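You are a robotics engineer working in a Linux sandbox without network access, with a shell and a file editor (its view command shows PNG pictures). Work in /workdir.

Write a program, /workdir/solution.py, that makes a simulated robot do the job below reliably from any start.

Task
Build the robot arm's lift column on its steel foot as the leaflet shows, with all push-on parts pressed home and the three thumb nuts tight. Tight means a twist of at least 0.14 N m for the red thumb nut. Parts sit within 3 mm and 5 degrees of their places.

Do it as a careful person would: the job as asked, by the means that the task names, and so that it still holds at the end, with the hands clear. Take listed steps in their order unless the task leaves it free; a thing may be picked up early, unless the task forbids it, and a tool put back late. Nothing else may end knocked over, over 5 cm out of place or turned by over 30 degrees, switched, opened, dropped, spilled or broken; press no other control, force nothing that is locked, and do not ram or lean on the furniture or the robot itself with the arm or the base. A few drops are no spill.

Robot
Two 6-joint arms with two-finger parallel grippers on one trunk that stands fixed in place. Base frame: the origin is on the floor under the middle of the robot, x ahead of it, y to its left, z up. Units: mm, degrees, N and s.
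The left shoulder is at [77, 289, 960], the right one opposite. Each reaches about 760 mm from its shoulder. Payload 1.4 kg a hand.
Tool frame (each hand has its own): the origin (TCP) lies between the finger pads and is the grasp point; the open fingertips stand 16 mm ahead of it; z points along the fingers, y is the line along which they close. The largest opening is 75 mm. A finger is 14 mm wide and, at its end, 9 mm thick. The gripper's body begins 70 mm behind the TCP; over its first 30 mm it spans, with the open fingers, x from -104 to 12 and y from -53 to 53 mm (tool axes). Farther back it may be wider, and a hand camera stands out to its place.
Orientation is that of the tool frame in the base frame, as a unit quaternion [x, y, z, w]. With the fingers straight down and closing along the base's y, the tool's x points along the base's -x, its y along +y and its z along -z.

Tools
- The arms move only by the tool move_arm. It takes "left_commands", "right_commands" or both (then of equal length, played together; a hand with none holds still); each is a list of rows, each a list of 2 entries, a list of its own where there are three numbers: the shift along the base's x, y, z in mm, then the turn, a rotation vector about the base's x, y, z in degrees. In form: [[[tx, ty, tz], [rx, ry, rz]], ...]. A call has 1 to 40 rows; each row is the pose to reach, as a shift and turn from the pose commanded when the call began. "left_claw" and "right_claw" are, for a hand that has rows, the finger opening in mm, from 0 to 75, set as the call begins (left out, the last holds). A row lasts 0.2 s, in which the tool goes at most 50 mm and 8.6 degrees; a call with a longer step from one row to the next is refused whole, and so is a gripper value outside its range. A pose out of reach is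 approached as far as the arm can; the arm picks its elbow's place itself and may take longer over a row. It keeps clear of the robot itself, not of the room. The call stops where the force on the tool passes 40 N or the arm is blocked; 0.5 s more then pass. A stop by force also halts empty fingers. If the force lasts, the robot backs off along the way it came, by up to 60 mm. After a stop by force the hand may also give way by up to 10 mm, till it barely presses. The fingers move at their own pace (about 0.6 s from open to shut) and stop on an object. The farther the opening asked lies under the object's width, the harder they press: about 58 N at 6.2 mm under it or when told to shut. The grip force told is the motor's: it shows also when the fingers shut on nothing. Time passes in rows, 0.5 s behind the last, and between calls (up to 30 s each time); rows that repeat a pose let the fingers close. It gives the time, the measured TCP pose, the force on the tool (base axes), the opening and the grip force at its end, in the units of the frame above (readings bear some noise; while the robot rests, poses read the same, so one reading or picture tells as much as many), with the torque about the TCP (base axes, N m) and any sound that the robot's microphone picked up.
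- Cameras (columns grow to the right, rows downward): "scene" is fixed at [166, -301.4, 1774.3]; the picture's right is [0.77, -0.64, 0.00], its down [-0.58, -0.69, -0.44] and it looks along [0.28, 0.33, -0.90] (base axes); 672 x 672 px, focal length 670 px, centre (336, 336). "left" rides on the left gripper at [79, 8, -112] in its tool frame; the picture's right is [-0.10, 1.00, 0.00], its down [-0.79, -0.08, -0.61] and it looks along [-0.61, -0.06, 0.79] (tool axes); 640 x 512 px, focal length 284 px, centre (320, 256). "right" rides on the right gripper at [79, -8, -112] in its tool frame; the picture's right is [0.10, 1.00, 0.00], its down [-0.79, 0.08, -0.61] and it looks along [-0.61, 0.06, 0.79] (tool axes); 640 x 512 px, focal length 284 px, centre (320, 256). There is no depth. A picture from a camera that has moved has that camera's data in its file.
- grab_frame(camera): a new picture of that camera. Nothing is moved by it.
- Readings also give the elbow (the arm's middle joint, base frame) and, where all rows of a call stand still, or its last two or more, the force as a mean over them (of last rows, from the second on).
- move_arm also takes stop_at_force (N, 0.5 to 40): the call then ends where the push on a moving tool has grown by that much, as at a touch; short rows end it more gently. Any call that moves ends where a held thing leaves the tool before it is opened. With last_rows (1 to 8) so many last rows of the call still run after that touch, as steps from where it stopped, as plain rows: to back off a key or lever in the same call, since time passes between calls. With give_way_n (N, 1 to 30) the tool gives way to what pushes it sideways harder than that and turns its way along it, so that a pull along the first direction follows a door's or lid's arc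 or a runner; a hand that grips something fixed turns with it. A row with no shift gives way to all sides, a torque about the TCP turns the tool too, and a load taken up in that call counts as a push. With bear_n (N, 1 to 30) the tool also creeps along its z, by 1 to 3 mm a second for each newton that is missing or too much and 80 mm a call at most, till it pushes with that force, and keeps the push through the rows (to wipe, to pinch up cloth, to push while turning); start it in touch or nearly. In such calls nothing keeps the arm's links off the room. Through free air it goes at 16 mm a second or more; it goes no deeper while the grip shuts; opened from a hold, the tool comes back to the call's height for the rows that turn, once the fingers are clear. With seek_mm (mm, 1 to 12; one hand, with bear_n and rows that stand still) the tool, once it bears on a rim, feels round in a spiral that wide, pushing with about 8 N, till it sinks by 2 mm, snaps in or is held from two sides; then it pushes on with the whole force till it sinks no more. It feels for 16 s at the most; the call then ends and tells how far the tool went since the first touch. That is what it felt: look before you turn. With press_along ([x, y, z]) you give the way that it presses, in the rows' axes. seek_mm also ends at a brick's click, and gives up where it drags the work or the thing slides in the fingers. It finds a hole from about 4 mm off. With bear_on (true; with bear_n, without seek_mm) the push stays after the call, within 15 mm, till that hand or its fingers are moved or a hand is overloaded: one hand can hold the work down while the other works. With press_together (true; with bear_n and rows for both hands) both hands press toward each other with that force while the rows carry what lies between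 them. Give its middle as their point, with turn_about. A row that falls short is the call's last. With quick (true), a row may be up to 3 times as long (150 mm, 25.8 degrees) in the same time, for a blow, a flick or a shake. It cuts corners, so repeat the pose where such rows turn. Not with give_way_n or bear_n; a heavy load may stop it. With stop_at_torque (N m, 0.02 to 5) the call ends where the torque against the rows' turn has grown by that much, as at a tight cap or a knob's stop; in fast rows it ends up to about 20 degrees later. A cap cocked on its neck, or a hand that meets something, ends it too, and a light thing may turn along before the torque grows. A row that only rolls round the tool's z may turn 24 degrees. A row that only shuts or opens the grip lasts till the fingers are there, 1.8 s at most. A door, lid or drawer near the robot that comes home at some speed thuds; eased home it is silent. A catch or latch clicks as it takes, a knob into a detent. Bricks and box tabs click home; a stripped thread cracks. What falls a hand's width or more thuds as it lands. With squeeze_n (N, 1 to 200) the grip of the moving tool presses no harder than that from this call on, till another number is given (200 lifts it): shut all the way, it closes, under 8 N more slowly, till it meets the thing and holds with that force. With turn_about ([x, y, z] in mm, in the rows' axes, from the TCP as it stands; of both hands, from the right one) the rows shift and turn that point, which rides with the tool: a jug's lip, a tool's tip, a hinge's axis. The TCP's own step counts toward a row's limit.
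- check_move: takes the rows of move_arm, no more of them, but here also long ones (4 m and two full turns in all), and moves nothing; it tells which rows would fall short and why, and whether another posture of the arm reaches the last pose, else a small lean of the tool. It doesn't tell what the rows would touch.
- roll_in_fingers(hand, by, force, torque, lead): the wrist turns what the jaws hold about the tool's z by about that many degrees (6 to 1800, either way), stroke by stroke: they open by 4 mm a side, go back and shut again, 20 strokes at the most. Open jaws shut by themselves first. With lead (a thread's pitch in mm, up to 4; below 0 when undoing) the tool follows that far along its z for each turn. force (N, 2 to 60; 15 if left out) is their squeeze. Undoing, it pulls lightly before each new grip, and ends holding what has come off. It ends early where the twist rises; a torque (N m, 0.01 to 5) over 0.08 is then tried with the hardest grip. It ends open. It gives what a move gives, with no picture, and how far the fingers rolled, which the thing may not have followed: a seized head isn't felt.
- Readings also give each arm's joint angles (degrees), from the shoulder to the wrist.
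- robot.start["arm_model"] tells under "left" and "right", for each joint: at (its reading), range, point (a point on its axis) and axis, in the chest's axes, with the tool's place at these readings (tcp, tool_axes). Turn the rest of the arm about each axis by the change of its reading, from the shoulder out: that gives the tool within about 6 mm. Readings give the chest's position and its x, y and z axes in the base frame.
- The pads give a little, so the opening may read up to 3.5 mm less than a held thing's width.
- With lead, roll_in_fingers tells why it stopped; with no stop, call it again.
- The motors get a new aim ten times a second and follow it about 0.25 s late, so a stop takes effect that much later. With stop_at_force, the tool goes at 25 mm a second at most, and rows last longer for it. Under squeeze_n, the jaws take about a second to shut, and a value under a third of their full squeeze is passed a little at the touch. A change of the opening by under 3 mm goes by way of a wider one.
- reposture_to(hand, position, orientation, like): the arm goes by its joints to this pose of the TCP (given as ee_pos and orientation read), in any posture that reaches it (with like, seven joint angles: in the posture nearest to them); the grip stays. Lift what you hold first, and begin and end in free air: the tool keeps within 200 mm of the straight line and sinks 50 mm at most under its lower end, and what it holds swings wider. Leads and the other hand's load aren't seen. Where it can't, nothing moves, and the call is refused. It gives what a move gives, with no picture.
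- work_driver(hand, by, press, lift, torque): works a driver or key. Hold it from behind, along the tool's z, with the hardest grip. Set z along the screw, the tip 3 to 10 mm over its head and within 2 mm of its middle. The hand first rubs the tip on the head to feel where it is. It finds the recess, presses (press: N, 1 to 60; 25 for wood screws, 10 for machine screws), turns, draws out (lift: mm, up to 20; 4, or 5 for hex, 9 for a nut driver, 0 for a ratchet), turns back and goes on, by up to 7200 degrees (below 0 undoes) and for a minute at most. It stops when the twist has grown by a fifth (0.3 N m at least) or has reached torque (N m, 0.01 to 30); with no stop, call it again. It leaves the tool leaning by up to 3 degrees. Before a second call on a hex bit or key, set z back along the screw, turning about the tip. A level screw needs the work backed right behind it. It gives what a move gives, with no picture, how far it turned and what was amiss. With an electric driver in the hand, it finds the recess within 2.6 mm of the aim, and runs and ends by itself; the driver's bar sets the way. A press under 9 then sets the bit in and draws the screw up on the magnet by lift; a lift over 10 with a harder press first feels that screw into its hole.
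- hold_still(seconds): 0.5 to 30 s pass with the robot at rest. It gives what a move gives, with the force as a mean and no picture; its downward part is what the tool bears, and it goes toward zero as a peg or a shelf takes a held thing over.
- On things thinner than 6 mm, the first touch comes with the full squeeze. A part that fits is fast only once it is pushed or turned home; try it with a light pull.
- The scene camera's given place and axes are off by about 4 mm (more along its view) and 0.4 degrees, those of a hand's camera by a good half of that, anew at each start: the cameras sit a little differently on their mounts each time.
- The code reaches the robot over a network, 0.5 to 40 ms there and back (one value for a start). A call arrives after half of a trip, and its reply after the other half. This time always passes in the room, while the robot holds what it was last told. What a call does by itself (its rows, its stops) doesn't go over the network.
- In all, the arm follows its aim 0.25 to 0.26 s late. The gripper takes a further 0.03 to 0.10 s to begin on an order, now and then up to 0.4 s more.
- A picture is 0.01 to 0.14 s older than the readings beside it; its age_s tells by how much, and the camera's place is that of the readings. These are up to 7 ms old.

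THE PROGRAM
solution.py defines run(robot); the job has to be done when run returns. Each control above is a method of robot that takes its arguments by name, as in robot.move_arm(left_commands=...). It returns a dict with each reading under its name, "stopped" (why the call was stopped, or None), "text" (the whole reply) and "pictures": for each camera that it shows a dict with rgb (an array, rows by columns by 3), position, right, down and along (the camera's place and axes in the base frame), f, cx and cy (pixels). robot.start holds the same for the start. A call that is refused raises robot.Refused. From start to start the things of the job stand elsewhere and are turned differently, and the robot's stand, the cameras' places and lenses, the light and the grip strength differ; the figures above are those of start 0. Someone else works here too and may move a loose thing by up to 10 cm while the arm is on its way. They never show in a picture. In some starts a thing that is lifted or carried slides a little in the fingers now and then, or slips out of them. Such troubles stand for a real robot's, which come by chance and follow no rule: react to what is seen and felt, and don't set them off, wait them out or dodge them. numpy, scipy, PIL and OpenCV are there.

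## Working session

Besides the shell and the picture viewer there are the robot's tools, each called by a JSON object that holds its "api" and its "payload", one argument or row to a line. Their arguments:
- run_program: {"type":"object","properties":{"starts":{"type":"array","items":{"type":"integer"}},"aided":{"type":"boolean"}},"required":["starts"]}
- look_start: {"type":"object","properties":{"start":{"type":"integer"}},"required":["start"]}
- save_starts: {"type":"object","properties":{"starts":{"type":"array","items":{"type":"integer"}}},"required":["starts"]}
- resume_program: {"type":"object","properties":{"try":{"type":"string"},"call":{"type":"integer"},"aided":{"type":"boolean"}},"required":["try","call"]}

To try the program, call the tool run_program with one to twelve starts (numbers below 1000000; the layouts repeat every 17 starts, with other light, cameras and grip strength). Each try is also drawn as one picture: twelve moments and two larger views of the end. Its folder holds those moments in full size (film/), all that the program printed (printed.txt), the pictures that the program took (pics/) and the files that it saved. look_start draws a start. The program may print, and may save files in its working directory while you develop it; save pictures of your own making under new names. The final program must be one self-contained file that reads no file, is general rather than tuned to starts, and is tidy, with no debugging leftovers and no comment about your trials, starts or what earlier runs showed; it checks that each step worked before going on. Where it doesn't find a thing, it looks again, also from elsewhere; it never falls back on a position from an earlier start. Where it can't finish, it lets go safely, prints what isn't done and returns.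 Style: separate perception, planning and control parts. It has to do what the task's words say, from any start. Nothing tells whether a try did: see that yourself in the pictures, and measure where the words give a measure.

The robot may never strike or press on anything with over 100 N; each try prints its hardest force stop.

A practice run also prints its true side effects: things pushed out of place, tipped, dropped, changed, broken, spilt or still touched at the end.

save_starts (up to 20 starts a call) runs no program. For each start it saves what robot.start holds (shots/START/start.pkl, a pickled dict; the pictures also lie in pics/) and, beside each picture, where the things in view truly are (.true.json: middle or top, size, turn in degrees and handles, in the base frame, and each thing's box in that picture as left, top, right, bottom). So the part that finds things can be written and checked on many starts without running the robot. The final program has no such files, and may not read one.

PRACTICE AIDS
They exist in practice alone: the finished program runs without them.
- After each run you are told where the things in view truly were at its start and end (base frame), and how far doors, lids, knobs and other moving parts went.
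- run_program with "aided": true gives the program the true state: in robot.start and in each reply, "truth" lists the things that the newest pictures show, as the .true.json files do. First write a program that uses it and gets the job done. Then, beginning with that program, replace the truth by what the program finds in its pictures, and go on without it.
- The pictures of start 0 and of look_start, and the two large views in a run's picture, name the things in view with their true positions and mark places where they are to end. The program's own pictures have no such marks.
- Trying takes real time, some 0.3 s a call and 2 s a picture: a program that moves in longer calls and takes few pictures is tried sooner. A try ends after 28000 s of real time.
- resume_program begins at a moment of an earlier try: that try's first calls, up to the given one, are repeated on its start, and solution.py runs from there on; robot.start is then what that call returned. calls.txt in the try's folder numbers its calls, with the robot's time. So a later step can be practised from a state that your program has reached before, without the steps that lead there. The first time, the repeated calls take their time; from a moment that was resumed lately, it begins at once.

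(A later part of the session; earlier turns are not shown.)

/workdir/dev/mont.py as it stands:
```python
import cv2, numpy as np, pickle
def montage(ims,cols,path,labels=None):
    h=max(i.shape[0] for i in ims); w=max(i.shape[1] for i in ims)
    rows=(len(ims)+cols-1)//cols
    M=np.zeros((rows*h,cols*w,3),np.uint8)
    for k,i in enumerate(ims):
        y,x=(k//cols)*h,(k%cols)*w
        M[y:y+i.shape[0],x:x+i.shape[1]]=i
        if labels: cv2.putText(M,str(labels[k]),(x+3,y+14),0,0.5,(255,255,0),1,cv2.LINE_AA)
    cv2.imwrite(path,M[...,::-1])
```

```bash
cd /workdir; cat src/85* src/88* src/90*; cat dev/devkit.py
```

```text
# ======================================================================================
# Control: putting a held part on
# ======================================================================================

# Where a part that has met a rim is tried next, in mm from where the pictures put it. It is looked
# at anew before each round.
DITHER = [[(0, 0), (0, 0.9), (0.8, -0.5), (-0.8, -0.5)], [(0, 0), (0, -1.3), (1.1, 0.7), (-1.1, 0.7)],
          [(1.9, 0), (0, 1.9), (-1.9, 0), (0, -1.9), (1.4, 1.4), (-1.4, -1.4), (1.4, -1.4), (-1.4, 1.4)]]
SEATED = 2.2


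class Insertion:
    """Slides the part that a hand holds on to its seat, while the other hand's camera watches.
    Heights are those of the part above its seat; tool is the tool's pose for the seat itself."""

    def __init__(self, hands, plan):
        self.hands, self.bench, self.plan = hands, hands.bench, plan
        self.arm, self.load, self.goal = plan.arm, plan.arm.load, plan.goal
        self.kind, self.watcher = self.load.thing.kind, None
        self.tool = self.goal @ inv(self.load.place)

    @property
    def height(self):
        return self.arm.pose[2, 3] - self.tool[2, 3]

    def sweep(self):
        """The further poses that the tool will take."""
        return ()

    def run(self):
        arm, kind, level = self.arm, self.kind, self.kind.entry
        self.hands.travel(arm, raised(self.tool, level + HOVER))
        self.watcher = self.hands.observe(arm, kind, raised(self.goal, level + 4), self.sweep())
        for _ in range(3):
            arm.sounds, slip = "", None
            try:
                self.work_on([gate for gate in kind.gates if self.plan.drop + 4 < gate <= level])
            except Slipped as slipped:
                slip = slipped
            except Trouble:
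                if self.withdraw():
                    raise
            self.release()
            height, sureness = self.inspect()
            log("seen at", height, sureness, arm.sounds, "truth", truth_of(self.bench, arm.robot, kind, self.goal))  #dev
            if sureness < LIKELY and slip:
                raise slip
            if sureness < LIKELY or height < SEATED + 2 * arm.clicked:
                return
            self.regrip(height)
            level = height + 3
        raise Failure("it won't go home")

    def views(self, height, hands=None):
        """A view from each hand, placed by the column's own edges."""
        views, part = [hand.look() for hand in hands or (self.arm, self.watcher) if hand], raised(self.goal, height)
        before, quality = [view.tool for view in views], []  #dev
        for view in views:
            view.blockers += [(hand_shape(views[0].opening, self.arm.side), views[0].tool, 0.6)] * (view.arm is self.watcher)
            held = part if self.arm.load is None else views[0].tool @ self.load.place
            anchor(view, self.bench, part[:3, 3], [(self.kind.shape, held, 1.5)])
            quality.append(anchor.quality)  #dev
        log("anchor", quality, *[(view.tool - T)[:3, 3] for view, T in zip(views, before)], end="")  #dev
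        return views

    def sense(self, height):
        """Where the held part is seen, which is about so high."""
        views, load = self.views(height), self.load
        held, slid = fit_held(views, self.bench, self.kind, load.gripped, load.grip.swivel)
        keep("sense", views, [(self.kind.name, held.pose)])  #dev
        if held.quality > 0.25:
            load.place = inv(views[0].tool) @ held.pose
            load.gripped = load.place if slid else load.gripped
        return views[0].tool @ load.place

    def align(self, height):
        """Brings the part right over its seat, at this height."""
        arm, terrain = self.arm, self.bench.terrain()
        for attempt in range(4):
            seen = self.sense(height)
            goal = self.goal if self.kind.symmetry else self.goal @ hinge(2, yaw_of(inv(self.goal) @ seen))
            off, self.tool = gap(raised(goal, height), seen), goal @ inv(seen) @ arm.pose
            log("off", off, "truth", truth_of(self.bench, arm.robot, self.kind, self.goal))  #dev
            q, slack = arm.solve(raised(goal @ inv(self.load.place), np.linspace(self.plan.drop + 2, height, 4)))
            if slack.min() < -1 or arm_room(terrain, arm.side, q, arm.opening, at_work=True).min() < 0:
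                raise Trouble("it lies badly in the hand")
            if np.linalg.norm(off[:2]) < 1.5 and abs(off[2]) < 3 and np.linalg.norm(off[3:]) < 1.2:
                break
            arm.settle(raised(self.tool, height))

    def shift(self, *heights, limit=14):
        """Goes straight up or down through these heights, till it meets something."""
        heights = [self.height, *heights]
        way = np.concatenate([np.linspace(a, b, int(abs(a - b) / 8) + 2)[1:] for a, b in zip(heights, heights[1:])])
        self.arm.run(raised(self.tool, way), 4.5, stop_at_force=limit)
        log(f"{heights[-1]:.0f}:{self.height:.1f}", (self.arm.pose - self.tool)[:2, 3], self.arm.reading("contact_force")[2], self.arm.sounds, end=";")  #dev

    def work_on(self, gates):
        for gate in gates:
            if gate != gates[0]:
                self.shift(gate + 5)
                if self.height > gate + 10:
                    return
            self.pass_gate(gate, look=gate == gates[0] or bool(self.kind.symmetry))
        self.finish()

    def pass_gate(self, gate, look):
        """Works the part past a rim: where it meets that, it is lifted and tried beside."""
        for offsets in DITHER:
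            if look:
                self.align(gate + 4)
            centre, look = self.tool, True
            for offset in offsets:
                self.tool = pose((*offset, 0)) @ centre
                if self.passes(gate):
                    return
                self.arm.run(raised(self.tool, np.array([self.height + 4, gate + 8])), 6, stop_at_force=14)
        raise Trouble("it doesn't find its way in")

    def passes(self, gate):
        self.shift(gate + 3, max(gate - 6, self.plan.drop))
        return self.height < gate - 3

    def finish(self):
        self.shift(self.plan.drop or -1.5)
        if not self.plan.drop and self.height < 6:
            self.press((10, 18))

    def press(self, forces):
        """Presses harder and harder till the part clicks, or is found to rest on a rim."""
        for force in forces:
            if self.arm.clicked or (force > 12 and self.height > SEATED + 1) or (self.kind.joint != "clicks" and self.height < 0):
                break
            self.arm.bear(self.tool, force)
            tell(self.arm, f"bear {force} at {self.height:.1f}", self.tool)  #dev
        home = self.arm.clicked or self.height < 0.5
        self.arm.bear(raised(self.tool, max(self.height, 0)), 0)
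        return home

    def withdraw(self):
        """Lifts the part clear of the column; tells whether it came."""
        self.shift(self.kind.entry + HOVER)
        self.arm.trim()
        return self.height > self.kind.entry + 3

    def release(self):
        above = min(self.height + 25, self.kind.entry + HOVER)
        self.arm.let_go(self.load.grip.width + RELEASE_SPARE)
        self.arm.slide(raised(self.tool, above))

    def inspect(self):
        views = self.views(0)
        keep("done", views, [(self.kind.name, self.goal)])  #dev
        return height_on_column(views, self.bench, self.kind, self.goal)

    def regrip(self, height):
        """Takes hold again of a part that has stuck on its way down."""
        self.shift(max(height, self.plan.drop), limit=10)
        if abs(self.height - height) > 6 or not self.arm.take_hold(self.load):
            raise Failure("it has stuck where the hand can't take it")


class PushOn(Insertion):
    """A part that has to be pressed till it clicks."""

    def passes(self, gate):
        return (super().passes(gate) or gate < 8) and self.press((6, 11, 17, 24))

    def finish(self):
        if not self.arm.clicked:
            self.press((11, 17, 24))


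class LayIn(Insertion):
    """A ring on the spindle, which the fingers can't follow into its pocket. It is let go just above
    that, and pressed flat with their tips."""

    def release(self):
        arm, top = self.arm, self.kind.height - self.load.grip.point[2]
        arm.let_go(self.load.grip.width + RELEASE_SPARE)
        if self.height < top + 4:
            arm.slide(raised(self.tool, top + 7))
            arm.let_go(13)
            arm.slide(raised(self.tool, top + 2), 4)
            arm.bear(raised(self.tool, top), 10)
            tell(arm, f"tap at {self.height - top:.1f}", self.tool)  #dev
            arm.bear(raised(self.tool, top + 3), 0)
        super().release()


class ScrewOn(Insertion):
    """A nut, which the hand turns down stroke by stroke."""

    TWIST, SPARE = 0.17, 15
    angle = strokes = misses = 0

    def turned(self, angles):
        """The tool's poses once it has gone round the nut by these angles."""
        axis = pose((self.tool @ self.load.place)[:3, 3])
        return axis @ hinge(2, angles) @ inv(axis) @ self.tool

    def sweep(self):
        return self.turned(-np.arange(0, self.plan.stroke + 1, 12))

    def swing(self, angle, height, wait=0, step=14, **options):
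        """Takes the hand round the nut to an angle, after waiting for so many rows. Tells why it stopped short."""
        n = int(abs(angle - self.angle) / step) + 1
        poses = raised(self.turned(np.r_[np.full(wait + 1, self.angle), np.linspace(self.angle, angle, n + 1)[1:]]), height)
        cut = self.arm.send(forward(self.arm.side, self.arm.motors_for(poses)[0]), quick=step > 8, **options)
        self.angle = angle + wrap(yaw_of(self.arm.pose @ inv(poses[-1]))) * bool(cut)
        log(f"swing {self.angle:.0f} z {height:.1f}", (self.arm.pose - raised(self.turned(self.angle), height))[:3, 3], self.arm.reading("contact_force"), str(self.arm.reading("wrist_torque")[2]), self.arm.opening, str(cut or "")[30:50], self.arm.sounds)  #dev
        return cut

    def passes(self, gate):
        """Turns the nut on the stud's end, and tries by a light pull whether the thread has taken."""
        self.shift(gate + 3, THREAD_LENGTH - 2.5)
        self.swing(-self.plan.stroke, THREAD_LENGTH - 2.5, step=8)
        self.swing(self.angle, THREAD_LENGTH + 4.5, 1, 8)
        seen, sureness = self.inspect()
        log("pull", self.height, seen, sureness, truth_foot(self.arm.robot))  #dev
        if (seen if sureness > LIKELY else self.height - 0.8) < THREAD_LENGTH + 2.3:
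            return True
        self.swing(0, THREAD_LENGTH + 6)
        return False

    def centre(self, height):
        """With the jaws open round the nut, sees how far the hand is off and makes up for that."""
        should = raised(self.goal @ self.plan.hold, height)
        off = (self.views(height - 2, [self.arm])[0].tool - should)[:3, 3]
        log("centre", off, truth_foot(self.arm.robot))  #dev
        self.tool = pose(-off.clip(-6, 6)) @ self.tool

    def stroke(self, height, **options):
        """Goes back with open jaws and turns the nut on. Tells whether its twist has stopped the hand."""
        self.swing(0, height + 2, 1, claw=self.load.grip.width + self.SPARE)
        if self.strokes % 9 == 0 or self.misses:
            self.centre(height + 2)
        cut = self.swing(-self.plan.stroke, height, claw=0, **options)
        self.strokes += 1
        self.misses = 0 if self.arm.grips(self.load.grip.width) else self.misses + 1
        if self.misses > 2:
            raise Slipped(self.goal[:3, 3])
        return "torque" in str(cut) and not self.misses

    def finish(self):
        """Runs the nut down with a light grip, then turns it till the twist stops the hand at once."""
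        lead, stops = self.plan.stroke / 360 * THREAD_PITCH, 0
        self.swing(self.angle, THREAD_LENGTH - 1, step=8)
        self.tool = pose((self.tool @ self.load.place - self.goal)[:3, 3]) @ self.goal @ self.plan.hold
        self.arm.load, self.load.place = None, inv(self.plan.hold)
        try:
            for height in np.arange(THREAD_LENGTH - 2 * lead, 0, -lead):
                self.stroke(height, wait=3, squeeze_n=18)
            for _ in range(int(4 / lead)):
                stopped = self.stroke(0, wait=5, step=6, squeeze_n=34, stop_at_torque=self.TWIST)
                if stopped and stops and self.angle > -45:
                    return
                stops += stopped
        finally:
            self.tool, self.angle = self.turned(self.angle), 0
        if not stops:
            self.release()
            raise Failure("it doesn't get tight")


JOINTS = {"slides": Insertion, "clicks": PushOn, "lies": LayIn, "screws": ScrewOn}
# ======================================================================================
# Control: fetching parts
# ======================================================================================

class Fitter:
    """Takes parts from the table and brings them to the column."""

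    def __init__(self, hands, scout):
        self.hands, self.scout, self.bench = hands, scout, hands.bench
        self.last_seen = []

    def lose(self, thing, reason):
        self.bench.loose.remove(thing)
        self.last_seen.append(thing.pose)
        raise Trouble(reason)

    def pick(self, plan, thing):
        arm, kind, bench = plan.arm, thing.kind, self.bench
        self.hands.park(self.hands.partner(arm))
        expected = thing.pose @ hinge(2, plan.pick_turn)
        self.hands.travel(arm, raised(expected @ plan.hold, LIFT), pick_opening(plan.grip))
        view = arm.look()
        found = locate(view, kind, expected, 8, 6, bench.blockers(thing))
        log("pick fit", found.quality, gap(expected, found.pose)); keep("pick", [view], [(kind.name, found.pose)])  #dev
        if found.quality < 0.5:
            self.lose(thing, "it isn't where it was")
        lying = Thing(kind, hinge(2, yaw_of(found.pose), found.pose[:3, 3]), relays=thing.relays)
        T = lying.pose @ plan.hold
        if np.linalg.norm(gap(expected @ plan.hold, T)) > 6:
            q, slack = arm.solve(raised(T, np.array([0, 15, LIFT])))
            if slack.min() < 0 or arm_room(bench.terrain(thing), arm.side, q, arm.opening, at_work=True).min() < 0:
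                bench.loose[bench.loose.index(thing)] = lying
                raise Trouble("it has been moved")
        if arm.run(raised(T, np.array([LIFT * 0.7, 4])), 10, stop_at_force=12) and arm.pose[2, 3] > T[2, 3] + 7:
            tell(arm, "TOUCH", T)  #dev
            arm.slide(raised(T, LIFT))
            self.lose(thing, "something is in the way")
        arm.trim()
        arm.slide(T, 4)
        place = squared_up(inv(arm.pose) @ found.pose, inv(plan.hold), plan.grip.point)
        log("hold", gap(inv(plan.hold), place))  #dev
        if not arm.take_hold(Load(lying, plan.grip, place, place)):
            arm.let_go(pick_opening(plan.grip))
            arm.slide(raised(T, LIFT))
            self.lose(thing, "the fingers have missed it")
        bench.loose.remove(thing)
        arm.slide(raised(T, LIFT))

    def set_down(self, arm, spot):
        """Puts the held part on the table."""
        load, T = arm.load, spot @ inv(arm.load.place)
        self.hands.travel(arm, raised(T, LIFT))
        arm.slide(raised(T, 6))
        arm.run(line(arm.pose, raised(T, -3)), 2.5, stop_at_force=8)
        tell(arm, "set down", T)  #dev
        part = arm.pose @ load.place
        self.bench.loose.append(Thing(load.thing.kind, hinge(2, yaw_of(part), (*part[:2, 3], spot[2, 3])), relays=load.thing.relays + 1))
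        arm.let_go(pick_opening(load.grip))
        arm.slide(raised(T, LIFT))

    def put_back(self):
        for arm in self.hands.arms:
            if arm.load:
                self.hands.park(self.hands.partner(arm))
                self.set_down(arm, arm.load.thing.pose)

    def stock(self, kind, count):
        """The loose parts of a kind; if fewer than count are known, the others are looked for."""
        self.scout.gather({kind: count}, [], hints=self.last_seen)
        self.last_seen = []
        things = [thing for thing in self.bench.loose if thing.kind is kind]
        if not things:
            raise Failure("it can't be found")
        return things

    def put_on(self, plan, kind):
        try:
            JOINTS[kind.joint](self.hands, plan).run()
            self.bench.built.append((kind.shape, inv(self.bench.foot) @ plan.goal))
        finally:
            self.scout.follow_foot()

    def fit_part(self, kind, seat):
        bench, failed, reason = self.bench, [], None
        for _ in range(10):
            plan = None
            try:
                self.put_back()
                things = self.stock(kind, len(kind.seats) - kind.seats.index(seat))
                plan, thing, direct = plan_transfer(bench, self.hands.arms, things, bench.foot @ pose(seat), failed)
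                if not thing:
                    raise Failure("it is out of reach")
                log("plan", direct, plan.arm.name, "merit", plan.merit, "tilt", plan.tilt, "grip", plan.grip.point, plan.grip.width, "drop", plan.drop, "stroke", plan.stroke, "heading", wrap(yaw_of(plan.goal @ plan.hold) - 180), "t", plan.arm.robot.clock)  #dev
                self.pick(plan, thing)
                if direct:
                    return self.put_on(plan, kind)
                self.set_down(plan.arm, plan.goal)
            except Trouble as trouble:
                log("TROUBLE", repr(trouble), where(trouble))  #dev
                reason = trouble
                if isinstance(trouble, Slipped):
                    self.last_seen.append(hinge(2, 0, (*trouble.place[:2], TABLE)))
                elif plan and not self.last_seen:
                    failed.append(plan)
        raise Failure(f"it failed time and again: {reason}")
# ======================================================================================
# The job
# ======================================================================================

def run(robot):
    hands = Hands([Arm(robot, name) for name in SIDES], Bench())
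    scout = Scout(hands)
    fitter, steps = Fitter(hands, scout), [(kind, seat) for kind in ORDER for seat in kind.seats]
    try:
        scout.survey()
        while steps:
            fitter.fit_part(*steps[0])
            steps.pop(0)
    except (Trouble, Failure) as reason:
        print(f"Stopped at the {steps[0][0].name}: {reason}.")
    with suppress(Trouble):
        fitter.put_back()
    for arm in hands.arms:
        with suppress(Trouble):
            hands.park(arm)
    print("Not fitted: " + ", ".join(kind.name for kind, _ in steps) + "." if steps else "The lift column is built.")
import sys, pickle, time, traceback, json
np.set_printoptions(precision=2,suppress=True,linewidth=190)
LEAF=Shape(prisms=[box(t*0.5,200,-215,215,0,t*0.866+12) for t in range(0,300,12)])
class Spy:
    def __init__(s,robot):
        s.robot=robot; s.start=robot.start; s.Refused=robot.Refused; s.n=0; s.clock=0; s.truth=robot.start.get('truth',[]); s.all=list(s.truth)
    def __getattr__(s,name):
        def call(**kw):
            s.n+=1; r=getattr(s.robot,name)(**kw); s.clock=r.get('clock',s.clock); s.last=r; s.truth=r.get('truth',s.truth); s.all+=r.get('truth',[]) if name=='grab_frame' else []
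            return r
        return call
def truth_pose(t,oy=0): return hinge(2,t.get('yaw',0),(*t['centre'][:2],TABLE))@pose([0,oy,0])
def azimuth(side,p): return np.degrees(np.arctan2(p[1]-300*side,p[0]-60))
def draw(view,items,scale=3,crop=None,color=(255,0,255)):
    x0,y0,x1,y1=crop or (0,0,view.rgb.shape[1],view.rgb.shape[0])
    im=cv2.resize(view.rgb[y0:y1,x0:x1],None,fx=scale,fy=scale,interpolation=cv2.INTER_CUBIC)
    for i,(sh,T) in enumerate(items):
        _,uv,_=view.outline(alone(sh),T,[(a,b,0) for a,b in items[:i]+items[i+1:]])
        for u in uv: cv2.circle(im,(int(round(((u[0]-x0+.5)*scale-.5)*8)),int(round(((u[1]-y0+.5)*scale-.5)*8))),5,color if i==0 else (0,255,255),-1,cv2.LINE_AA,3)
    return im
def around(view,p,half):
    u=np.round(view.project(np.array([p],float))[0]).astype(int); h,w=view.rgb.shape[:2]
    x=int(np.clip(u[0]-half,0,w-2*half)); y=int(np.clip(u[1]-half,0,h-2*half)); return (x,y,x+2*half,y+2*half)
NAMES={'stepper motor':(MOTOR,3.5),'orange carriage':(CARRIAGE,-7),'white top plate':(PLATE,-29),'blue micro servo':(SERVO,0),'limit switch module':(SWITCH,0),'red-sealed ball bearing':(BEARING,0),
 'black bump stop':(STOP,0),'blue shaft coupler':(COUPLER,0),'yellow pinion':(PINION,0),'flanged rod bearing':(BUSH,0),'threaded spindle':(SPINDLE,0),'purple hand wheel':(WHEEL,0),'red thumb nut':(NUT,0)}
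KINDS={k.name:k for k in list(globals().values()) if isinstance(k,Kind)}
def truth_add(b,truth):
    for t in truth:
        if t['name'] in NAMES:
            k,oy=NAMES[t['name']]; T=raised(truth_pose(t,oy),4*(k is SPINDLE))
            if t['foot_top_z'][0]<750 and np.linalg.norm(T[:2,3]-b.foot[:2,3])>70 and not any(x.kind is k and np.linalg.norm(x.pose[:2,3]-T[:2,3])<10 for x in b.loose): b.loose.append(Thing(k,T))
def truth_bench(truth,b=None):
    tr={t['name']:t for t in truth}; b=b or Bench(); b.stand=Thing(STAND,truth_pose(tr['column foot'],-5)); b.built=alone(FOOT); sp=tr['threaded spindle']['centre']
    b.unseen=[(LEAF,pose([sp[0]+66,sp[1]+60,TABLE])),(CUP,pose([sp[0],sp[1],TABLE])),(Shape(prisms=[box(0,900,-790,sp[1]-400,0,235)]),pose([0,0,TABLE]))]
    truth_add(b,truth); b.mat=np.array([[-290,-269],[250,379]])+sp[:2]; return b
import io
class Pk(pickle.Pickler):
    def persistent_id(s,o):
        if isinstance(o,Spy): return ('robot',)
        if isinstance(o,type) and o.__module__==Spy.__module__: return ('class',o.__name__)
        if isinstance(o,Kind): return ('kind',o.name)
        if isinstance(o,Shape):
            for k in KINDS.values():
                if k.shape is o: return ('shape',k.name)
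            if o is FOOT: return ('foot',)
def save_state(path,obj):
    with open(path,'wb') as f: Pk(f).dump(obj)
def load_state(path,robot=None):
    class U(pickle.Unpickler):
        def persistent_load(s,p): return globals()[p[1]] if p[0]=='class' else robot if p[0]=='robot' else FOOT if p[0]=='foot' else KINDS[p[1]] if p[0]=='kind' else KINDS[p[1]].shape
    return U(open(path,'rb')).load()
def freeze(v):
    return dict(rgb=v.rgb,f=v.focal,centre=v.centre,camera=v.camera,tool=v.tool,opening=v.opening,side=v.arm.side)
def thaw(d):
    v=View(dict(rgb=d['rgb'],f=d['f'],cx=d['centre'][0]+.5,cy=d['centre'][1]+.5),d['camera'],[(hand_shape(d['opening']),d['tool'],1.2)]); v.tool=d['tool']; v.side=d['side']; v.opening=d['opening']; return v
def report(b,T,stand,every=False):
    G=stand.pose@inv(b.foot); out=[]; tr=[(x.kind,G@x.pose) for x in b.loose]; ds=[]
    for t in T:
        d=[(np.linalg.norm(P[:2,3]-t.pose[:2,3]),wrap(yaw_of(P)-yaw_of(t.pose),360/max(k.symmetry,1))*bool(k.symmetry)) for k,P in tr if k is t.kind]
        d=min(d) if d else (-1,0); other=[k.name[:6] for k,P in tr if k is not t.kind and np.linalg.norm(P[:2,3]-t.pose[:2,3])<15]
        o=f'{t.kind.name[:4]} {t.quality*100:.0f}'+(f' {d[0]:.0f}' if 0<=d[0]<15 else ' ?' if t.kind in (NUT,WHEEL) and not other else f' FALSE{other}{t.pose[:2,3].round()}')+(f'/{d[1]:.0f}' if abs(d[1])>4 else '')
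        if every or t.quality<SURE or 'F' in o or '/' in o: out.append(o)
        if 0<=d[0]<15: ds.append(d[0])
    print('  ',len(T),'; '.join(out),'| err',np.round(np.percentile(ds or [0],(50,100)),1))
    m=[(k.name,P[:2,3].round().tolist()) for k,P in tr if not any(t.kind is k and np.linalg.norm(P[:2,3]-t.pose[:2,3])<15 for t in T)]
    if m: print('   missed:',m)
KEPT=0
def keep(tag,views,items):
    global KEPT
    KEPT+=1
    pickle.dump(dict(tag=tag,views=[freeze(v) for v in views],items=[(n,T) for n,T in items]),open(f'k{KEPT:03d}_{tag}.pkl','wb')); print(f'  k{KEPT}')
def fmt(x):
    if isinstance(x,(float,np.floating)): return f'{x:.2f}' if abs(x)<2 else f'{x:.1f}'
    if isinstance(x,np.ndarray): return '['+' '.join(f'{v:.1f}' for v in x.ravel())+']'
    if isinstance(x,(tuple,list)): return '('+','.join(map(fmt,x))+')'
    return str(x)
def log(*a,end='\n'): print(' ',*map(fmt,a),end=end)
def tell(arm,tag='',T=None):
    log(tag,f'c{arm.robot.n}',*([] if T is None else ['d',(arm.pose-T)[:2,3]]),'F',arm.reading('contact_force'),'w',arm.opening,str(arm.reply['stopped'] or '')[:50],arm.sounds)
def truth_of(b,robot,kind,goal):
    out=[]; F=[t for t in robot.all if t['name']=='column foot']
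    if not F: return out
    foot=truth_pose(F[-1],-5); seat=inv(b.foot)@goal
    for t in robot.truth:
        if t['name'] in NAMES and NAMES[t['name']][0] is kind and np.linalg.norm(np.array(t['centre'][:2])-foot[:2,3])<85:
            out.append((apply(inv(foot),[truth_pose(t,NAMES[t['name']][1])[:3,3]])[0][:2]-seat[:2,3],np.array(t['foot_top_z'])-TABLE-seat[2,3],round(wrap(t['yaw']-F[-1]['yaw'],180))*bool(kind.symmetry),t['tilt']))
    return sorted(out,key=lambda o:np.linalg.norm(o[0]))[0] if out else ()
def where(e): return '>'.join(f'{f.f_code.co_name}:{n}' for f,n in traceback.walk_tb(e.__traceback__))
def truth_foot(robot):
    F=[t for t in robot.truth if t['name']=='column foot']
    return (np.array(F[0]['centre']),F[0]['yaw'],F[0]['tilt']) if F else ()
```

```bash
cd /workdir/dev; cat ov.py; cat lg.py; python ov.py 028; ls ../runs | tail -12; ls ../runs/028_start70 | head -30; du -sh ../runs; df -h /workdir
```

```text
import sys,re,glob
for r in sorted(glob.glob(f'/workdir/runs/{sys.argv[1]}*')):
    no=int(r.split('start')[-1]); print(f'\n## {no} (L{no%17})',end=' ')
    for l in open(r+'/log.txt'):
        if l.startswith('=='):
            m=re.match(r'== (\d+) .*t ([\d.]+)',l); i=int(m[1]); print(f'|{i}'+(f' t{float(m[2]):.0f}' if i in(0,99) else ''),end=' '); looks=0
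        elif l.startswith('ERR'): print('\n   ',l.strip()[:200],end='\n    ')
        elif 'missed' in l or 'FALSE' in l: print(l.strip()[:150],end=' ')
        else:
            if ' plan False' in l: print('R',end=' ')
            if m:=re.search(r'TROUBLE \w+\(.(.*).\)',l): print(f'<{m[1][:40]}>',end=' ')
            if m:=re.search(r'CUT.*w [\d.]+ (.*)',l): print(f'CUT({m[1][:30]})',end=' ')
            if 'TOUCH' in l: print('TOUCH',end=' ')
            if m:=re.search(r'FOOT MOVED (.*)',l): print('FOOT',[round(float(x)) for x in m[1].strip('[] ').split()[:2]],end=' ')
            if m:=re.search(r'pull (\S+) (\S+) (\S+)',l): print(f'p{float(m[2]):.0f}',end=' ')
            if re.search(r'swing.*(grew|torq)',l): print('T',end='')
            if m:=re.search(r'seen at (\S+) (\S+) (.*?) ?truth (.*)',l):
                t=re.match(r'\(\[(\S+) (\S+)\],\[(\S+) (\S+)\],(\S+),(\S+)\)',m[4]); o=''
                if abs(float(m[1]))>1.2 or float(m[2])<0.55: o+=f'h{float(m[1]):.1f}/{float(m[2]):.2f}'
                if m[3].strip(): o+='*' if m[3].strip()=='snap' else f'"{m[3].strip()[:30]}"'
                if t and (max(abs(float(t[1])),abs(float(t[2])))>2 or abs(float(t[3]))>1 or abs(int(t[5]))>2 or float(t[6])>2): o+=f'TRUE{m[4].strip()}'
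                if o: print(o,end=' ')
print()
import sys,re
lo,hi=(int(sys.argv[2]),int(sys.argv[3])) if len(sys.argv)>3 else (-1,99); on=lo<0; skip=sys.argv[4] if len(sys.argv)>4 else '^$'
out=''
for l in open(f'/workdir/runs/{sys.argv[1]}/log.txt'):
    l=re.sub(r' +',' ',l.rstrip()).replace('-0.0 ','0 ').replace('-0.0]','0]').replace('.0 ',' ').replace('.0]',']')
    m=re.match(r'== (\d+)',l)
    if m: on=lo<=int(m[1])<=hi
    if not on or re.search(skip,l): continue
    out+=l if re.match(r' k\d+$',l) else '\n'+l[:600]
print(out.strip())

## 68 (L0) |0 t77 R |1 * |2 * |3 * |4 |5 |6 |7 |8 |9 |10 |11 |12 h-3.4/0.65* |13 R h0.9/0.48 |14 <it isn't where it was> |15 p6 TT|16 p6 TT|17 p5 TT|18 * |99 t1412 
## 69 (L1) |0 t107 h-0.0/0.49 |1 R * |2 * |3 * |4 |5 |6 |7 |8 h-1.4/0.72 |9 |10 |11 |12 h-1.3/0.82* |13 |14 |15 p6 TT|16 p5 TT|17 R p6 TT|18 * |99 t1365 
## 70 (L2) |0 t101 R TROUBLE Trouble('the fingers have missed it') fit_part:2196>pick:2147>lose:2117 |1 R TROUBLE Trouble('the fingers have missed it') fit_part:2196>pick:2147>lose:2117 * |2 * |3 * |4 |5 |6 |7 R |8 |9 <it isn't where it was> <it isn't where it was> |10 |11 |12 h-1.2/0.00* |13 |14 |15 p6 TT|16 p6 TT|17 p6 TT|18 * |99 t1637 
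## 71 (L3) missed: [('limit switch', [171.0, -226.0])] |0 t188 
    ERR Failure('it is out of reach') run:2341>fit_part:2194 t 187.9
    
## 72 (L4) |0 t87 R h-0.1/0.50 |1 TROUBLE Trouble('the fingers have missed it') fit_part:2196>pick:2147>lose:2117 * |2 * |3 * |4 |5 |6 |7 |8 |9 |10 |11 |12 * |13 |14 |15 p6 TT|16 p5 TT|17 p5 TT|18 * |99 t1388 
## 73 (L5) |0 t163 |1 * |2 * |3 * |4 |5 |6 |7 |8 |9 |10 |11 |12 * |13 |14 |15 p6 TT|16 p6 TT|17 p6 TT|18 * |99 t1389 
## 74 (L6) CUT((left hand): the force on the ) CUT((left hand): the force on the ) 18 shaf 84 FALSE[][ 503. -216.]; spin 86 FALSE[][584.   5.]; bump 81 FALSE[][576. -91.]; bump 79 FALSE[][342. -52.]; serv 86 FALSE[][ 404. -223.]/-83; missed: [('stepper motor', [632.0, -312.0]), ('servo', [357.0, -229.0]), ('top plate', [864.0, -302.0]), ('ball bearing', [546.0, -222.0]), ('bump sto |0 t318 
    ERR Failure('it is out of reach') run:2341>fit_part:2194 t 318.1
    
## 75 (L7) |0 t138 R h18.7/0.47 
    ERR Failure("it has stuck where the hand can't take it") run:2341>fit_part:2198>put_on:2180>run:1884>regrip:1994 t 228.2
    
## 79 (L11) |0 t71 R h0.1/0.51 |1 * |2 * |3 * |4 h-1.5/0.94 |5 |6 |7 |8 TROUBLE Trouble('the fingers have missed it') fit_part:2196>pick:2147>lose:2117 |9 <it isn't where it was> |10 <it isn't where it was> 
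    ERR Failure("it can't be found") run:2341>fit_part:2191>stock:2175 t 1128.2
    
027_start58
027_start60
027_start62
028_start68
028_start69
028_start70
028_start71
028_start72
028_start73
028_start74
028_start75
028_start79
calls.txt
film.png
k001_pick.pkl
k002_pick.pkl
k003_pick.pkl
k006_done.pkl
k007_pick.pkl
k008_pick.pkl
k009_pick.pkl
k010_sense.pkl
k011_sense.pkl
k012_done.pkl
k013_pick.pkl
k018_done.pkl
k019_pick.pkl
k020_sense.pkl
k021_sense.pkl
k022_sense.pkl
k023_done.pkl
k024_pick.pkl
k025_sense.pkl
k026_sense.pkl
k027_done.pkl
k028_pick.pkl
k029_sense.pkl
k030_sense.pkl
k031_sense.pkl
k032_done.pkl
k033_pick.pkl
k034_sense.pkl
2.5G	../runs
Filesystem      Size  Used Avail Use% Mounted on
/dev/vda        252G  4.0G   78G   5% /
```

```bash
cd /workdir/dev; python lg.py 028_start79 8 10 | cut -c1-260; echo; python lg.py 028_start70 0 1 | cut -c1-260
```

```text
== 8 rod bearing (0, 58, 93) call 250 t 497.8 cpu 159
 plan True left merit 28.7 tilt 39 grip (0,0,24) 18.6 drop 0 stroke 0 heading -95.7 t 497.8
 pick fit 0.57 [7.1 -2.1 0.1 0 0 0] k37
 hold [1 0 1.2 0 -0.3 0]
 shut c257 F [-1.3 1.9 0.3] w 0.00
 TROUBLE Trouble('the fingers have missed it') fit_part:2196>pick:2147>lose:2117
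 plan True left merit 27.7 tilt 32 grip (0,0,24) 18.6 drop 0 stroke 0 heading -23.7 t 630.0
 pick fit 0.52 [0.9 -0.4 -0.4 -0.2 0 0] k38
 hold [-0.4 0 -0.3 0 0 0]
 shut c317 F [-0.2 0.4 0.2] w 17.3
 vantage 0.52 10
 anchor (0.70,0.84) [0.2 -0.9 0.2] [-0.2 0.8 1] held 0.62 [0.9 -0.2 2 0.2 0.3 0] slid 0.62 [1.3 -0.1 1.7 0.2 2.4 0] k39
 off [0.4 -0.2 10.4 0.7 0.7 0] truth ([-0.2 -0.8],[113 149],0,0)
 anchor (0.67,0.87) [0.2 -0.4 0] [-0.1 0.3 0.9] held 0.52 [0.8 0.2 1.2 -0.3 -0.2 0] slid 0.55 [1.1 0 2.2 0.1 0.1 0] k40
 off [-0.7 0.9 -0.5 -0.6 -0.3 0] truth ([-0.7 1.3],[102 139],0,1)
 93:93.3 [0 0.1] 1.60 ; 87:87.3 [-0.1 0.2] -0.10 ; 76:76.7 [0.4 1] 0.10 ; 21:22.1 [0.3 -0.1] 0.60 ; 10:11.3 [0.2 0.3] 0.60 ; -2:-0.2 [0.4 0.4] 1.30 ; anchor (0.65,0.87) [0.2 -0.1 -0.5] [0.1 0.1 0.9] k41
 on column -0.30 [0.1 0.2 0.1 0.2 -0.5 0] 0.66 0.67 284
 seen at 0.09 0.67 truth ([-0.2 -0.8],[0 36],0,0)
 foot 0.65 1426 [-0.5 -0.1 0.7 -0.1 0.2 0.2] ([348 39 838],12.0,0)
== 9 rod bearing (58, 0, 93) call 338 t 673.6 cpu 200
 plan True left merit 28.8 tilt 39 grip (0,0,24) 18.6 drop 0 stroke 0 heading -95.8 t 757.9
 pick fit 0.27 [-0.2 -11.8 0.3 0.1 0 0] k42
 TROUBLE Trouble("it isn't where it was") fit_part:2196>pick:2128>lose:2117
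 plan True left merit 26.2 tilt -18 grip (0,0,24) 18.6 drop 0 stroke 0 heading 84.2 t 885.5
 pick fit 0.81 [0.1 0.6 -0.1 0 0.1 0] k43
 hold [0.1 0 -0.5 0 0.2 0]
 shut c442 F [0.8 -0.7 1.8] w 17.7
 vantage 0.69 14
 anchor (0.74,0.76) [1.2 0.4 -0.4] [-1.4 1.5 1.2] held 0.65 [-0.2 0.6 0.9 0.2 0.3 0] slid 0.64 [0.3 0.5 0.7 0.2 2.6 0] k44
 off [0.9 0.5 9 -0.1 0.2 0] truth ([-0.6 1],[112 148],0,0)
 anchor (0.74,0.76) [1.3 0.6 0] [-1.4 1.2 1.1] held 0.69 [-0.5 0.6 1.3 0.1 -0.2 0] slid 0.62 [0 0.5 1.3 0.1 1.5 0] k45
 off [0.2 -0.5 1.5 -0.1 -0.3 0] truth ([0.2 -0.2],[104 140],0,0)
 93:92.4 [0.4 0.4] -0.50 ; 87:86.2 [0.9 0.3] 0.70 ; 76:74.7 [0.8 0.4] 0.70 ; 21:20.6 [0.6 0.3] 0.10 ; 10:9.3 [0.6 0.2] 0.90 ; -2:0.4 [0.1 0.1] 6.2 ; bear 10 at -1.4 c457 d [-0.2 0.8] F [-2.1 3.2 10.9] w 17.7
 anchor (0.68,0.75) [0.9 0.3 0] [-0.7 0.6 1.4] k46
 on column -0.30 [0.9 -0.4 -0.1 0.4 -1.4 0] 0.82 0.96 256
 seen at -0.14 0.89 truth ([0.2 -0.2],[0 36],0,0)
 foot 0.65 1265 [-0.3 -0.2 0.2 -0.1 -0.1 0] ([348 39 838],12.0,0)
== 10 rod bearing (-58, 0, 93) call 463 t 929.8 cpu 272
 plan True left merit 28.9 tilt 39 grip (0,0,24) 18.6 drop 0 stroke 0 heading 0.25 t 996.1
 pick fit 0.26 [2.5 -13.2 -0.1 0 0.1 0] k47
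 TROUBLE Trouble("it isn't where it was") fit_part:2196>pick:2128>lose:2117
ERR Failure("it can't be found") run:2341>fit_part:2191>stock:2175 t 1128.2

== 0 stepper motor (0, 0, 8) call 41 t 101 cpu 45
 plan False left merit 18.7 tilt 0 grip (0,0,24) 42 drop 0 stroke 0 heading -150 t 101.0
 pick fit 0.78 [-0.8 0.1 -0.1 -0.2 -0.2 0.9] k1
 hold [0 -0.4 0.5 -0.5 0 0]
 shut c47 F [-0.3 -0.2 0.5] w 41.5
 set down c52 d [-0.3 -0.6] F [-2.3 1.7 0.1] w 41.5 stopped in row 5 (left hand): the force on the too
 plan True right merit 24.7 tilt 60 grip (0,-14,29) 42 drop 0 stroke 0 heading 2.6 t 153.9
 pick fit 0.62 [2.2 -9.7 0 0 0.1 -0.4] k2
 hold [0 1 0.4 0.2 0 0]
 shut c62 F [1 -0.4 0.3] w 0.00
 TROUBLE Trouble('the fingers have missed it') fit_part:2196>pick:2147>lose:2117
 plan True right merit 24.7 tilt 60 grip (0,-14,29) 42 drop 0 stroke 0 heading 2.6 t 189.9
 pick fit 0.71 [0.5 -7.1 -0.2 0 -0.8 -4.9] k3
 hold [0 0.6 0.3 0.2 0 0]
 shut c74 F [0.5 0.7 0.4] w 41.3
 vantage 1.20 7
 anchor (0.78,0.74) [1.5 -0.3 -0.2] [0.7 0.8 0.9] held 0.52 [6 0.5 -1.7 0.1 0.3 0.7] slid 0.54 [6.2 0.4 -1.6 0.1 0.5 1] k4
 off [-1.6 7.7 6.4 0.3 -0.5 0.9] truth ([-2.2 7.6],[22 82],2,1)
 anchor (0.82,0.73) [0.9 -0.1 -0.9] [0.5 0.4 0.9] held 0.51 [5.9 0.2 -2.1 -0.4 0.7 1.1] slid 0.48 [5.9 0.4 -1.8 -0.3 0.6 0.7] k5
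 off [0.5 -1.3 -1.3 -0.5 -0.4 0] truth ([-0.5 -0.5],[15 75],1,1)
 5:6.5 [-0.1 -0.8] -0.90 ; -2:-1 [-0.7 0] -0.60 ; anchor (0.79,0.73) [1.1 0.2 -0.3] [0.3 0.7 1] k6
 on column -0.30 [-0.3 0.9 -0.6 0.5 0 0.1] 0.59 0.84 243
 seen at -0.58 0.71 truth ([-0.4 0.5],[0 60],0,0)
 foot 0.67 1005 [1.5 -1.1 -0.5 -0.3 -0.3 0.1] ([507 9 838],-87.0,0)
== 1 limit switch (0, -52, 56) call 92 t 229.1 cpu 92
 plan False right merit 19.1 tilt 45 grip (0,0,12.5) 6.9 drop 0 stroke 0 heading 40 t 229.1
 pick fit 0.89 [0.2 2.3 -0.4 0.3 -0.1 2.3] k7
 hold [0.1 0 -0.7 0 0.3 0]
 shut c100 F [-3.9 0.2 -0.1] w 5.8
 set down c104 d [0.5 0.3] F [0.7 -0.8 2.1] w 5.8
 plan True left merit 29.6 tilt 32 grip (0,0,12.5) 19.4 drop 0 stroke 0 heading 2.6 t 263.2
 pick fit 0.81 [-1 0 -0.3 -0.1 0.1 0.5] k8
 hold [0 -0.3 1.3 -0.4 0 0]
 shut c112 F [-1 -0.3 0.7] w 22.2
 TROUBLE Trouble('the fingers have missed it') fit_part:2196>pick:2147>lose:2117
 plan True left merit 29.6 tilt 32 grip (0,0,12.5) 19.4 drop 0 stroke 0 heading 2.6 t 297.7
 pick fit 0.82 [2.3 -0.9 -0.3 0.1 0 0.5] k9
 hold [0 -0.9 0.6 0 0 0]
 shut c126 F [0 0.5 1.5] w 18.7
 vantage 0.39 5
 anchor (0.73,0.81) [0.9 0.6 -0.2] [-1.3 1.1 1] held 0.69 [-1.1 -0.2 -2.2 0 0.2 -0.1] slid 0.69 [-1.1 -0.2 -2.2 0 0.2 -0.1] k10
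 off [-0.1 -1.3 6 -0.5 0.3 0.1] truth ([-1 -1],[15 42],0,1)
 anchor (0.76,0.81) [0.8 0.6 -0.8] [-1 1.3 1.1] held 0.67 [-0.8 -0.1 -2.1 -0.1 0 0.1] slid 0.72 [-1.2 -0.1 -3 -0.1 -0.2 0.2] k11
 off [0.6 0.4 -1 0.7 0 0.3] truth ([0 -0.1],[9 35],0,0)
 0:3.3 [0 -0.4] 6.1 ; bear 6 at -0.7 c138 d [-0.4 0.5] F [-1.7 -0.3 6.5] w 18.7 snap
 anchor (0.79,0.81) [1.1 0.9 -0.9] [-0.9 1.3 1.2] k12
 on column 1.10 [0.4 0.1 0.8 -0.6 -0.1 0.4] 0.77 0.95 296
 seen at 0.77 0.86 snap truth ([0 -0.1],[1 27],0,1)
 foot 0.73 1077 [1.4 -1.3 0.9 -0.3 -0.1 -0.1] ([507 9 838],-87.0,0)
```

```bash
cd /workdir/dev; cat kv.py; python kv.py 028_start79 70 3 o 37 38 42 47; cp ../tmp/a.png ../tmp/b.png; python kv.py 028_start70 70 3 o 2 3 4 8; python lg.py 028_start72 1 1 | head -12 | cut -c1-200; python lg.py 028_start68 14 14 | head -12 | cut -c1-200;  python lg.py 028_start70 9 9 | head -12 | cut -c1-200
```

```text
from lib import *
from mont import montage
import glob
exec(open('devkit.py').read())
def kept(run,n):
    d=pickle.load(open(glob.glob(f'../runs/{run}/k{n:03d}_*.pkl')[0],'rb')); return [thaw(v) for v in d['views']],[(KINDS[a].shape,T) for a,T in d['items']]
if __name__=='__main__':
    run=sys.argv[1]; half=int(sys.argv[2]); scale=float(sys.argv[3]); over=sys.argv[4]=='o'; ims=[]; lab=[]
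    for n in sys.argv[5:]:
        V,items=kept(run,int(n.split(':')[0]))
        for j,v in enumerate(V):
            if ':' in n and j!=int(n.split(':')[1]): continue
            crop=around(v,apply(items[0][1],[(0,0,10)])[0],half) if half else None
            ims.append(draw(v,items if over else [],scale,crop)); lab.append(f'{n}/{j}')
    montage(ims,min(len(ims),max(1,int(1500//ims[0].shape[1]))),'../tmp/a.png',lab)
== 1 limit switch (0, -52, 56) call 71 t 164.2 cpu 69
 plan True right merit 27.5 tilt 24 grip (0,0,12.5) 6.9 drop 0 stroke 0 heading 88.1 t 164.2
 pick fit 0.81 [1.4 2.7 -0.4 0.2 0 0] k6
 hold [-0.4 0 -0.6 0 0.1 0]
 shut c79 F [3.7 0.2 3.1] w 13.3
 TROUBLE Trouble('the fingers have missed it') fit_part:2196>pick:2147>lose:2117
 plan True right merit 27.5 tilt 24 grip (0,0,12.5) 6.9 drop 0 stroke 0 heading 88.1 t 197.7
 pick fit 0.80 [1 1.1 -0.4 0.1 0 -0.9] k7
 hold [0.6 0 0.8 0 0.1 0]
 shut c91 F [-1 -0.5 0.8] w 5.8
 vantage 0.34 11
 anchor (0.70,0.72) [-0.7 0.4 -0.1] [-1.6 -1.1 -2.3] held 0.65 [-3.6 0.3 0.4 0 -0.1 0.2] slid 0.65 [-3.7 0.3 0.5 0 -0.2 0.2] k8
== 14 ball bearing (0, 0, 185) call 487 t 802.2 cpu 202
 plan True right merit 30.1 tilt 32 grip (0,0,2) 23 drop 3 stroke 0 heading 31.9 t 802.2
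 pick fit 0.13 [6.5 -10.2 0.1 0 0.1 0] k71
 TROUBLE Trouble("it isn't where it was") fit_part:2196>pick:2128>lose:2117
 plan True right merit 30.1 tilt 32 grip (0,0,2) 23 drop 3 stroke 0 heading 32 t 824.8
 pick fit 0.86 [0.5 0.7 0.4 0 -0.1 0] k72
 hold [-0.2 0 -1 0 -0.1 0]
 shut c503 F [-1.4 -0.5 1.1] w 22.1 snap
 vantage 0.40 9
 anchor (0.60,0.68) [-1.3 1.4 0] [0.4 2 -0.1] held 0.69 [-0.3 0.3 -0.5 0.1 0.3 0] slid 0.69 [-0.3 0.3 -0.5 0.1 0.3 0] k73
 off [-1.9 3 4.8 0 0.9 0] truth ([-0.2 -2],[31 39],0,1)
 anchor (0.57,0.65) [-1.2 0.7 0.6] [0.5 1.6 -0.2] held 0.72 [-0.3 0.2 -0.6 0.1 0.3 0] slid 0.71 [-0.3 0.2 -0.6 0.1 0.3 0] k74
== 9 rod bearing (58, 0, 93) call 374 t 715.8 cpu 193
 plan True right merit 28.6 tilt 32 grip (0,0,24) 18.6 drop 0 stroke 0 heading 32.6 t 715.8
 pick fit 0.23 [-10.2 1.7 0.5 0 0.2 0] k48
 TROUBLE Trouble("it isn't where it was") fit_part:2196>pick:2128>lose:2117
 plan True right merit 28.6 tilt 32 grip (0,0,24) 18.6 drop 0 stroke 0 heading 32.6 t 737.0
 pick fit 0.21 [6.6 1.5 1 -0.1 0 0] k49
 TROUBLE Trouble("it isn't where it was") fit_part:2196>pick:2128>lose:2117
 plan True right merit 28.6 tilt 32 grip (0,0,24) 18.6 drop 0 stroke 0 heading 32.7 t 750.3
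 pick fit 0.74 [-0.7 0.2 0.3 0 0.1 0] k50
 hold [0.2 0 1.3 0 0 0]
 shut c397 F [-1.1 -0.6 1.2] w 17.5
 vantage 0.51 8Traceback (most recent call last):
  File "/workdir/dev/kv.py", line 10, in <module>
    V,items=kept(run,int(n.split(':')[0]))
            ~~~~^^^^^^^^^^^^^^^^^^^^^^^^^^
  File "/workdir/dev/kv.py", line 6, in kept
    d=pickle.load(open(glob.glob(f'../runs/{run}/k{n:03d}_*.pkl')[0],'rb')); return [thaw(v) for v in d['views']],[(KINDS[a].shape,T) for a,T in d['items']]
                       ~~~~~~~~~~~~~~~~~~~~~~~~~~~~~~~~~~~~~~~~~~^^^
IndexError: list index out of range
```

```bash
cd /workdir/dev; ls ../runs/028_start70 | tr '\n' ' '; echo;  ls ../runs/028_start79 | tr '\n' ' '; python kv.py 028_start70 70 3 o 2 3 8
```

```text
calls.txt film.png k001_pick.pkl k002_pick.pkl k003_pick.pkl k006_done.pkl k007_pick.pkl k008_pick.pkl k009_pick.pkl k010_sense.pkl k011_sense.pkl k012_done.pkl k013_pick.pkl k018_done.pkl k019_pick.pkl k020_sense.pkl k021_sense.pkl k022_sense.pkl k023_done.pkl k024_pick.pkl k025_sense.pkl k026_sense.pkl k027_done.pkl k028_pick.pkl k029_sense.pkl k030_sense.pkl k031_sense.pkl k032_done.pkl k033_pick.pkl k034_sense.pkl k035_sense.pkl k036_done.pkl k037_pick.pkl k038_pick.pkl k039_sense.pkl k040_sense.pkl k041_sense.pkl k042_done.pkl k043_pick.pkl k044_sense.pkl k045_sense.pkl k046_sense.pkl k047_done.pkl k048_pick.pkl k049_pick.pkl k050_pick.pkl k051_sense.pkl k052_sense.pkl k053_sense.pkl k054_done.pkl k055_pick.pkl k056_sense.pkl k057_sense.pkl k058_sense.pkl k059_done.pkl k060_pick.pkl k061_sense.pkl k062_sense.pkl k063_done.pkl k064_pick.pkl k065_sense.pkl k066_sense.pkl k067_done.pkl k068_pick.pkl k069_sense.pkl k070_sense.pkl k071_sense.pkl k072_sense.pkl k073_done.pkl k074_pick.pkl k075_sense.pkl k076_sense.pkl k077_done.pkl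 k078_pick.pkl k079_sense.pkl k080_sense.pkl k081_sense.pkl k082_sense.pkl k083_done.pkl k084_done.pkl k085_pick.pkl k086_sense.pkl k087_sense.pkl k088_done.pkl k089_done.pkl k090_pick.pkl k091_sense.pkl k092_sense.pkl k093_sense.pkl k094_done.pkl k095_done.pkl k096_pick.pkl k097_sense.pkl k098_sense.pkl k099_done.pkl log.txt printed.txt solution.py state0.pkl state1.pkl state10.pkl state11.pkl state12.pkl state13.pkl state14.pkl state15.pkl state16.pkl state17.pkl state18.pkl state19.pkl state2.pkl state3.pkl state4.pkl state5.pkl state6.pkl state7.pkl state8.pkl state9.pkl 
calls.txt error.pkl film.png k001_pick.pkl k002_pick.pkl k006_pick.pkl k009_done.pkl k010_pick.pkl k014_pick.pkl k015_sense.pkl k016_sense.pkl k017_done.pkl k018_pick.pkl k019_sense.pkl k020_sense.pkl k021_sense.pkl k022_sense.pkl k023_done.pkl k024_pick.pkl k025_sense.pkl k026_sense.pkl k027_done.pkl k028_pick.pkl k029_sense.pkl k030_sense.pkl k031_done.pkl k032_pick.pkl k033_sense.pkl k034_sense.pkl k035_sense.pkl k036_done.pkl k037_pick.pkl k038_pick.pkl k039_sense.pkl k040_sense.pkl k041_done.pkl k042_pick.pkl k043_pick.pkl k044_sense.pkl k045_sense.pkl k046_done.pkl k047_pick.pkl log.txt printed.txt solution.py state0.pkl state1.pkl state10.pkl state2.pkl state3.pkl state4.pkl state5.pkl state6.pkl state7.pkl state8.pkl state9.pkl 
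```

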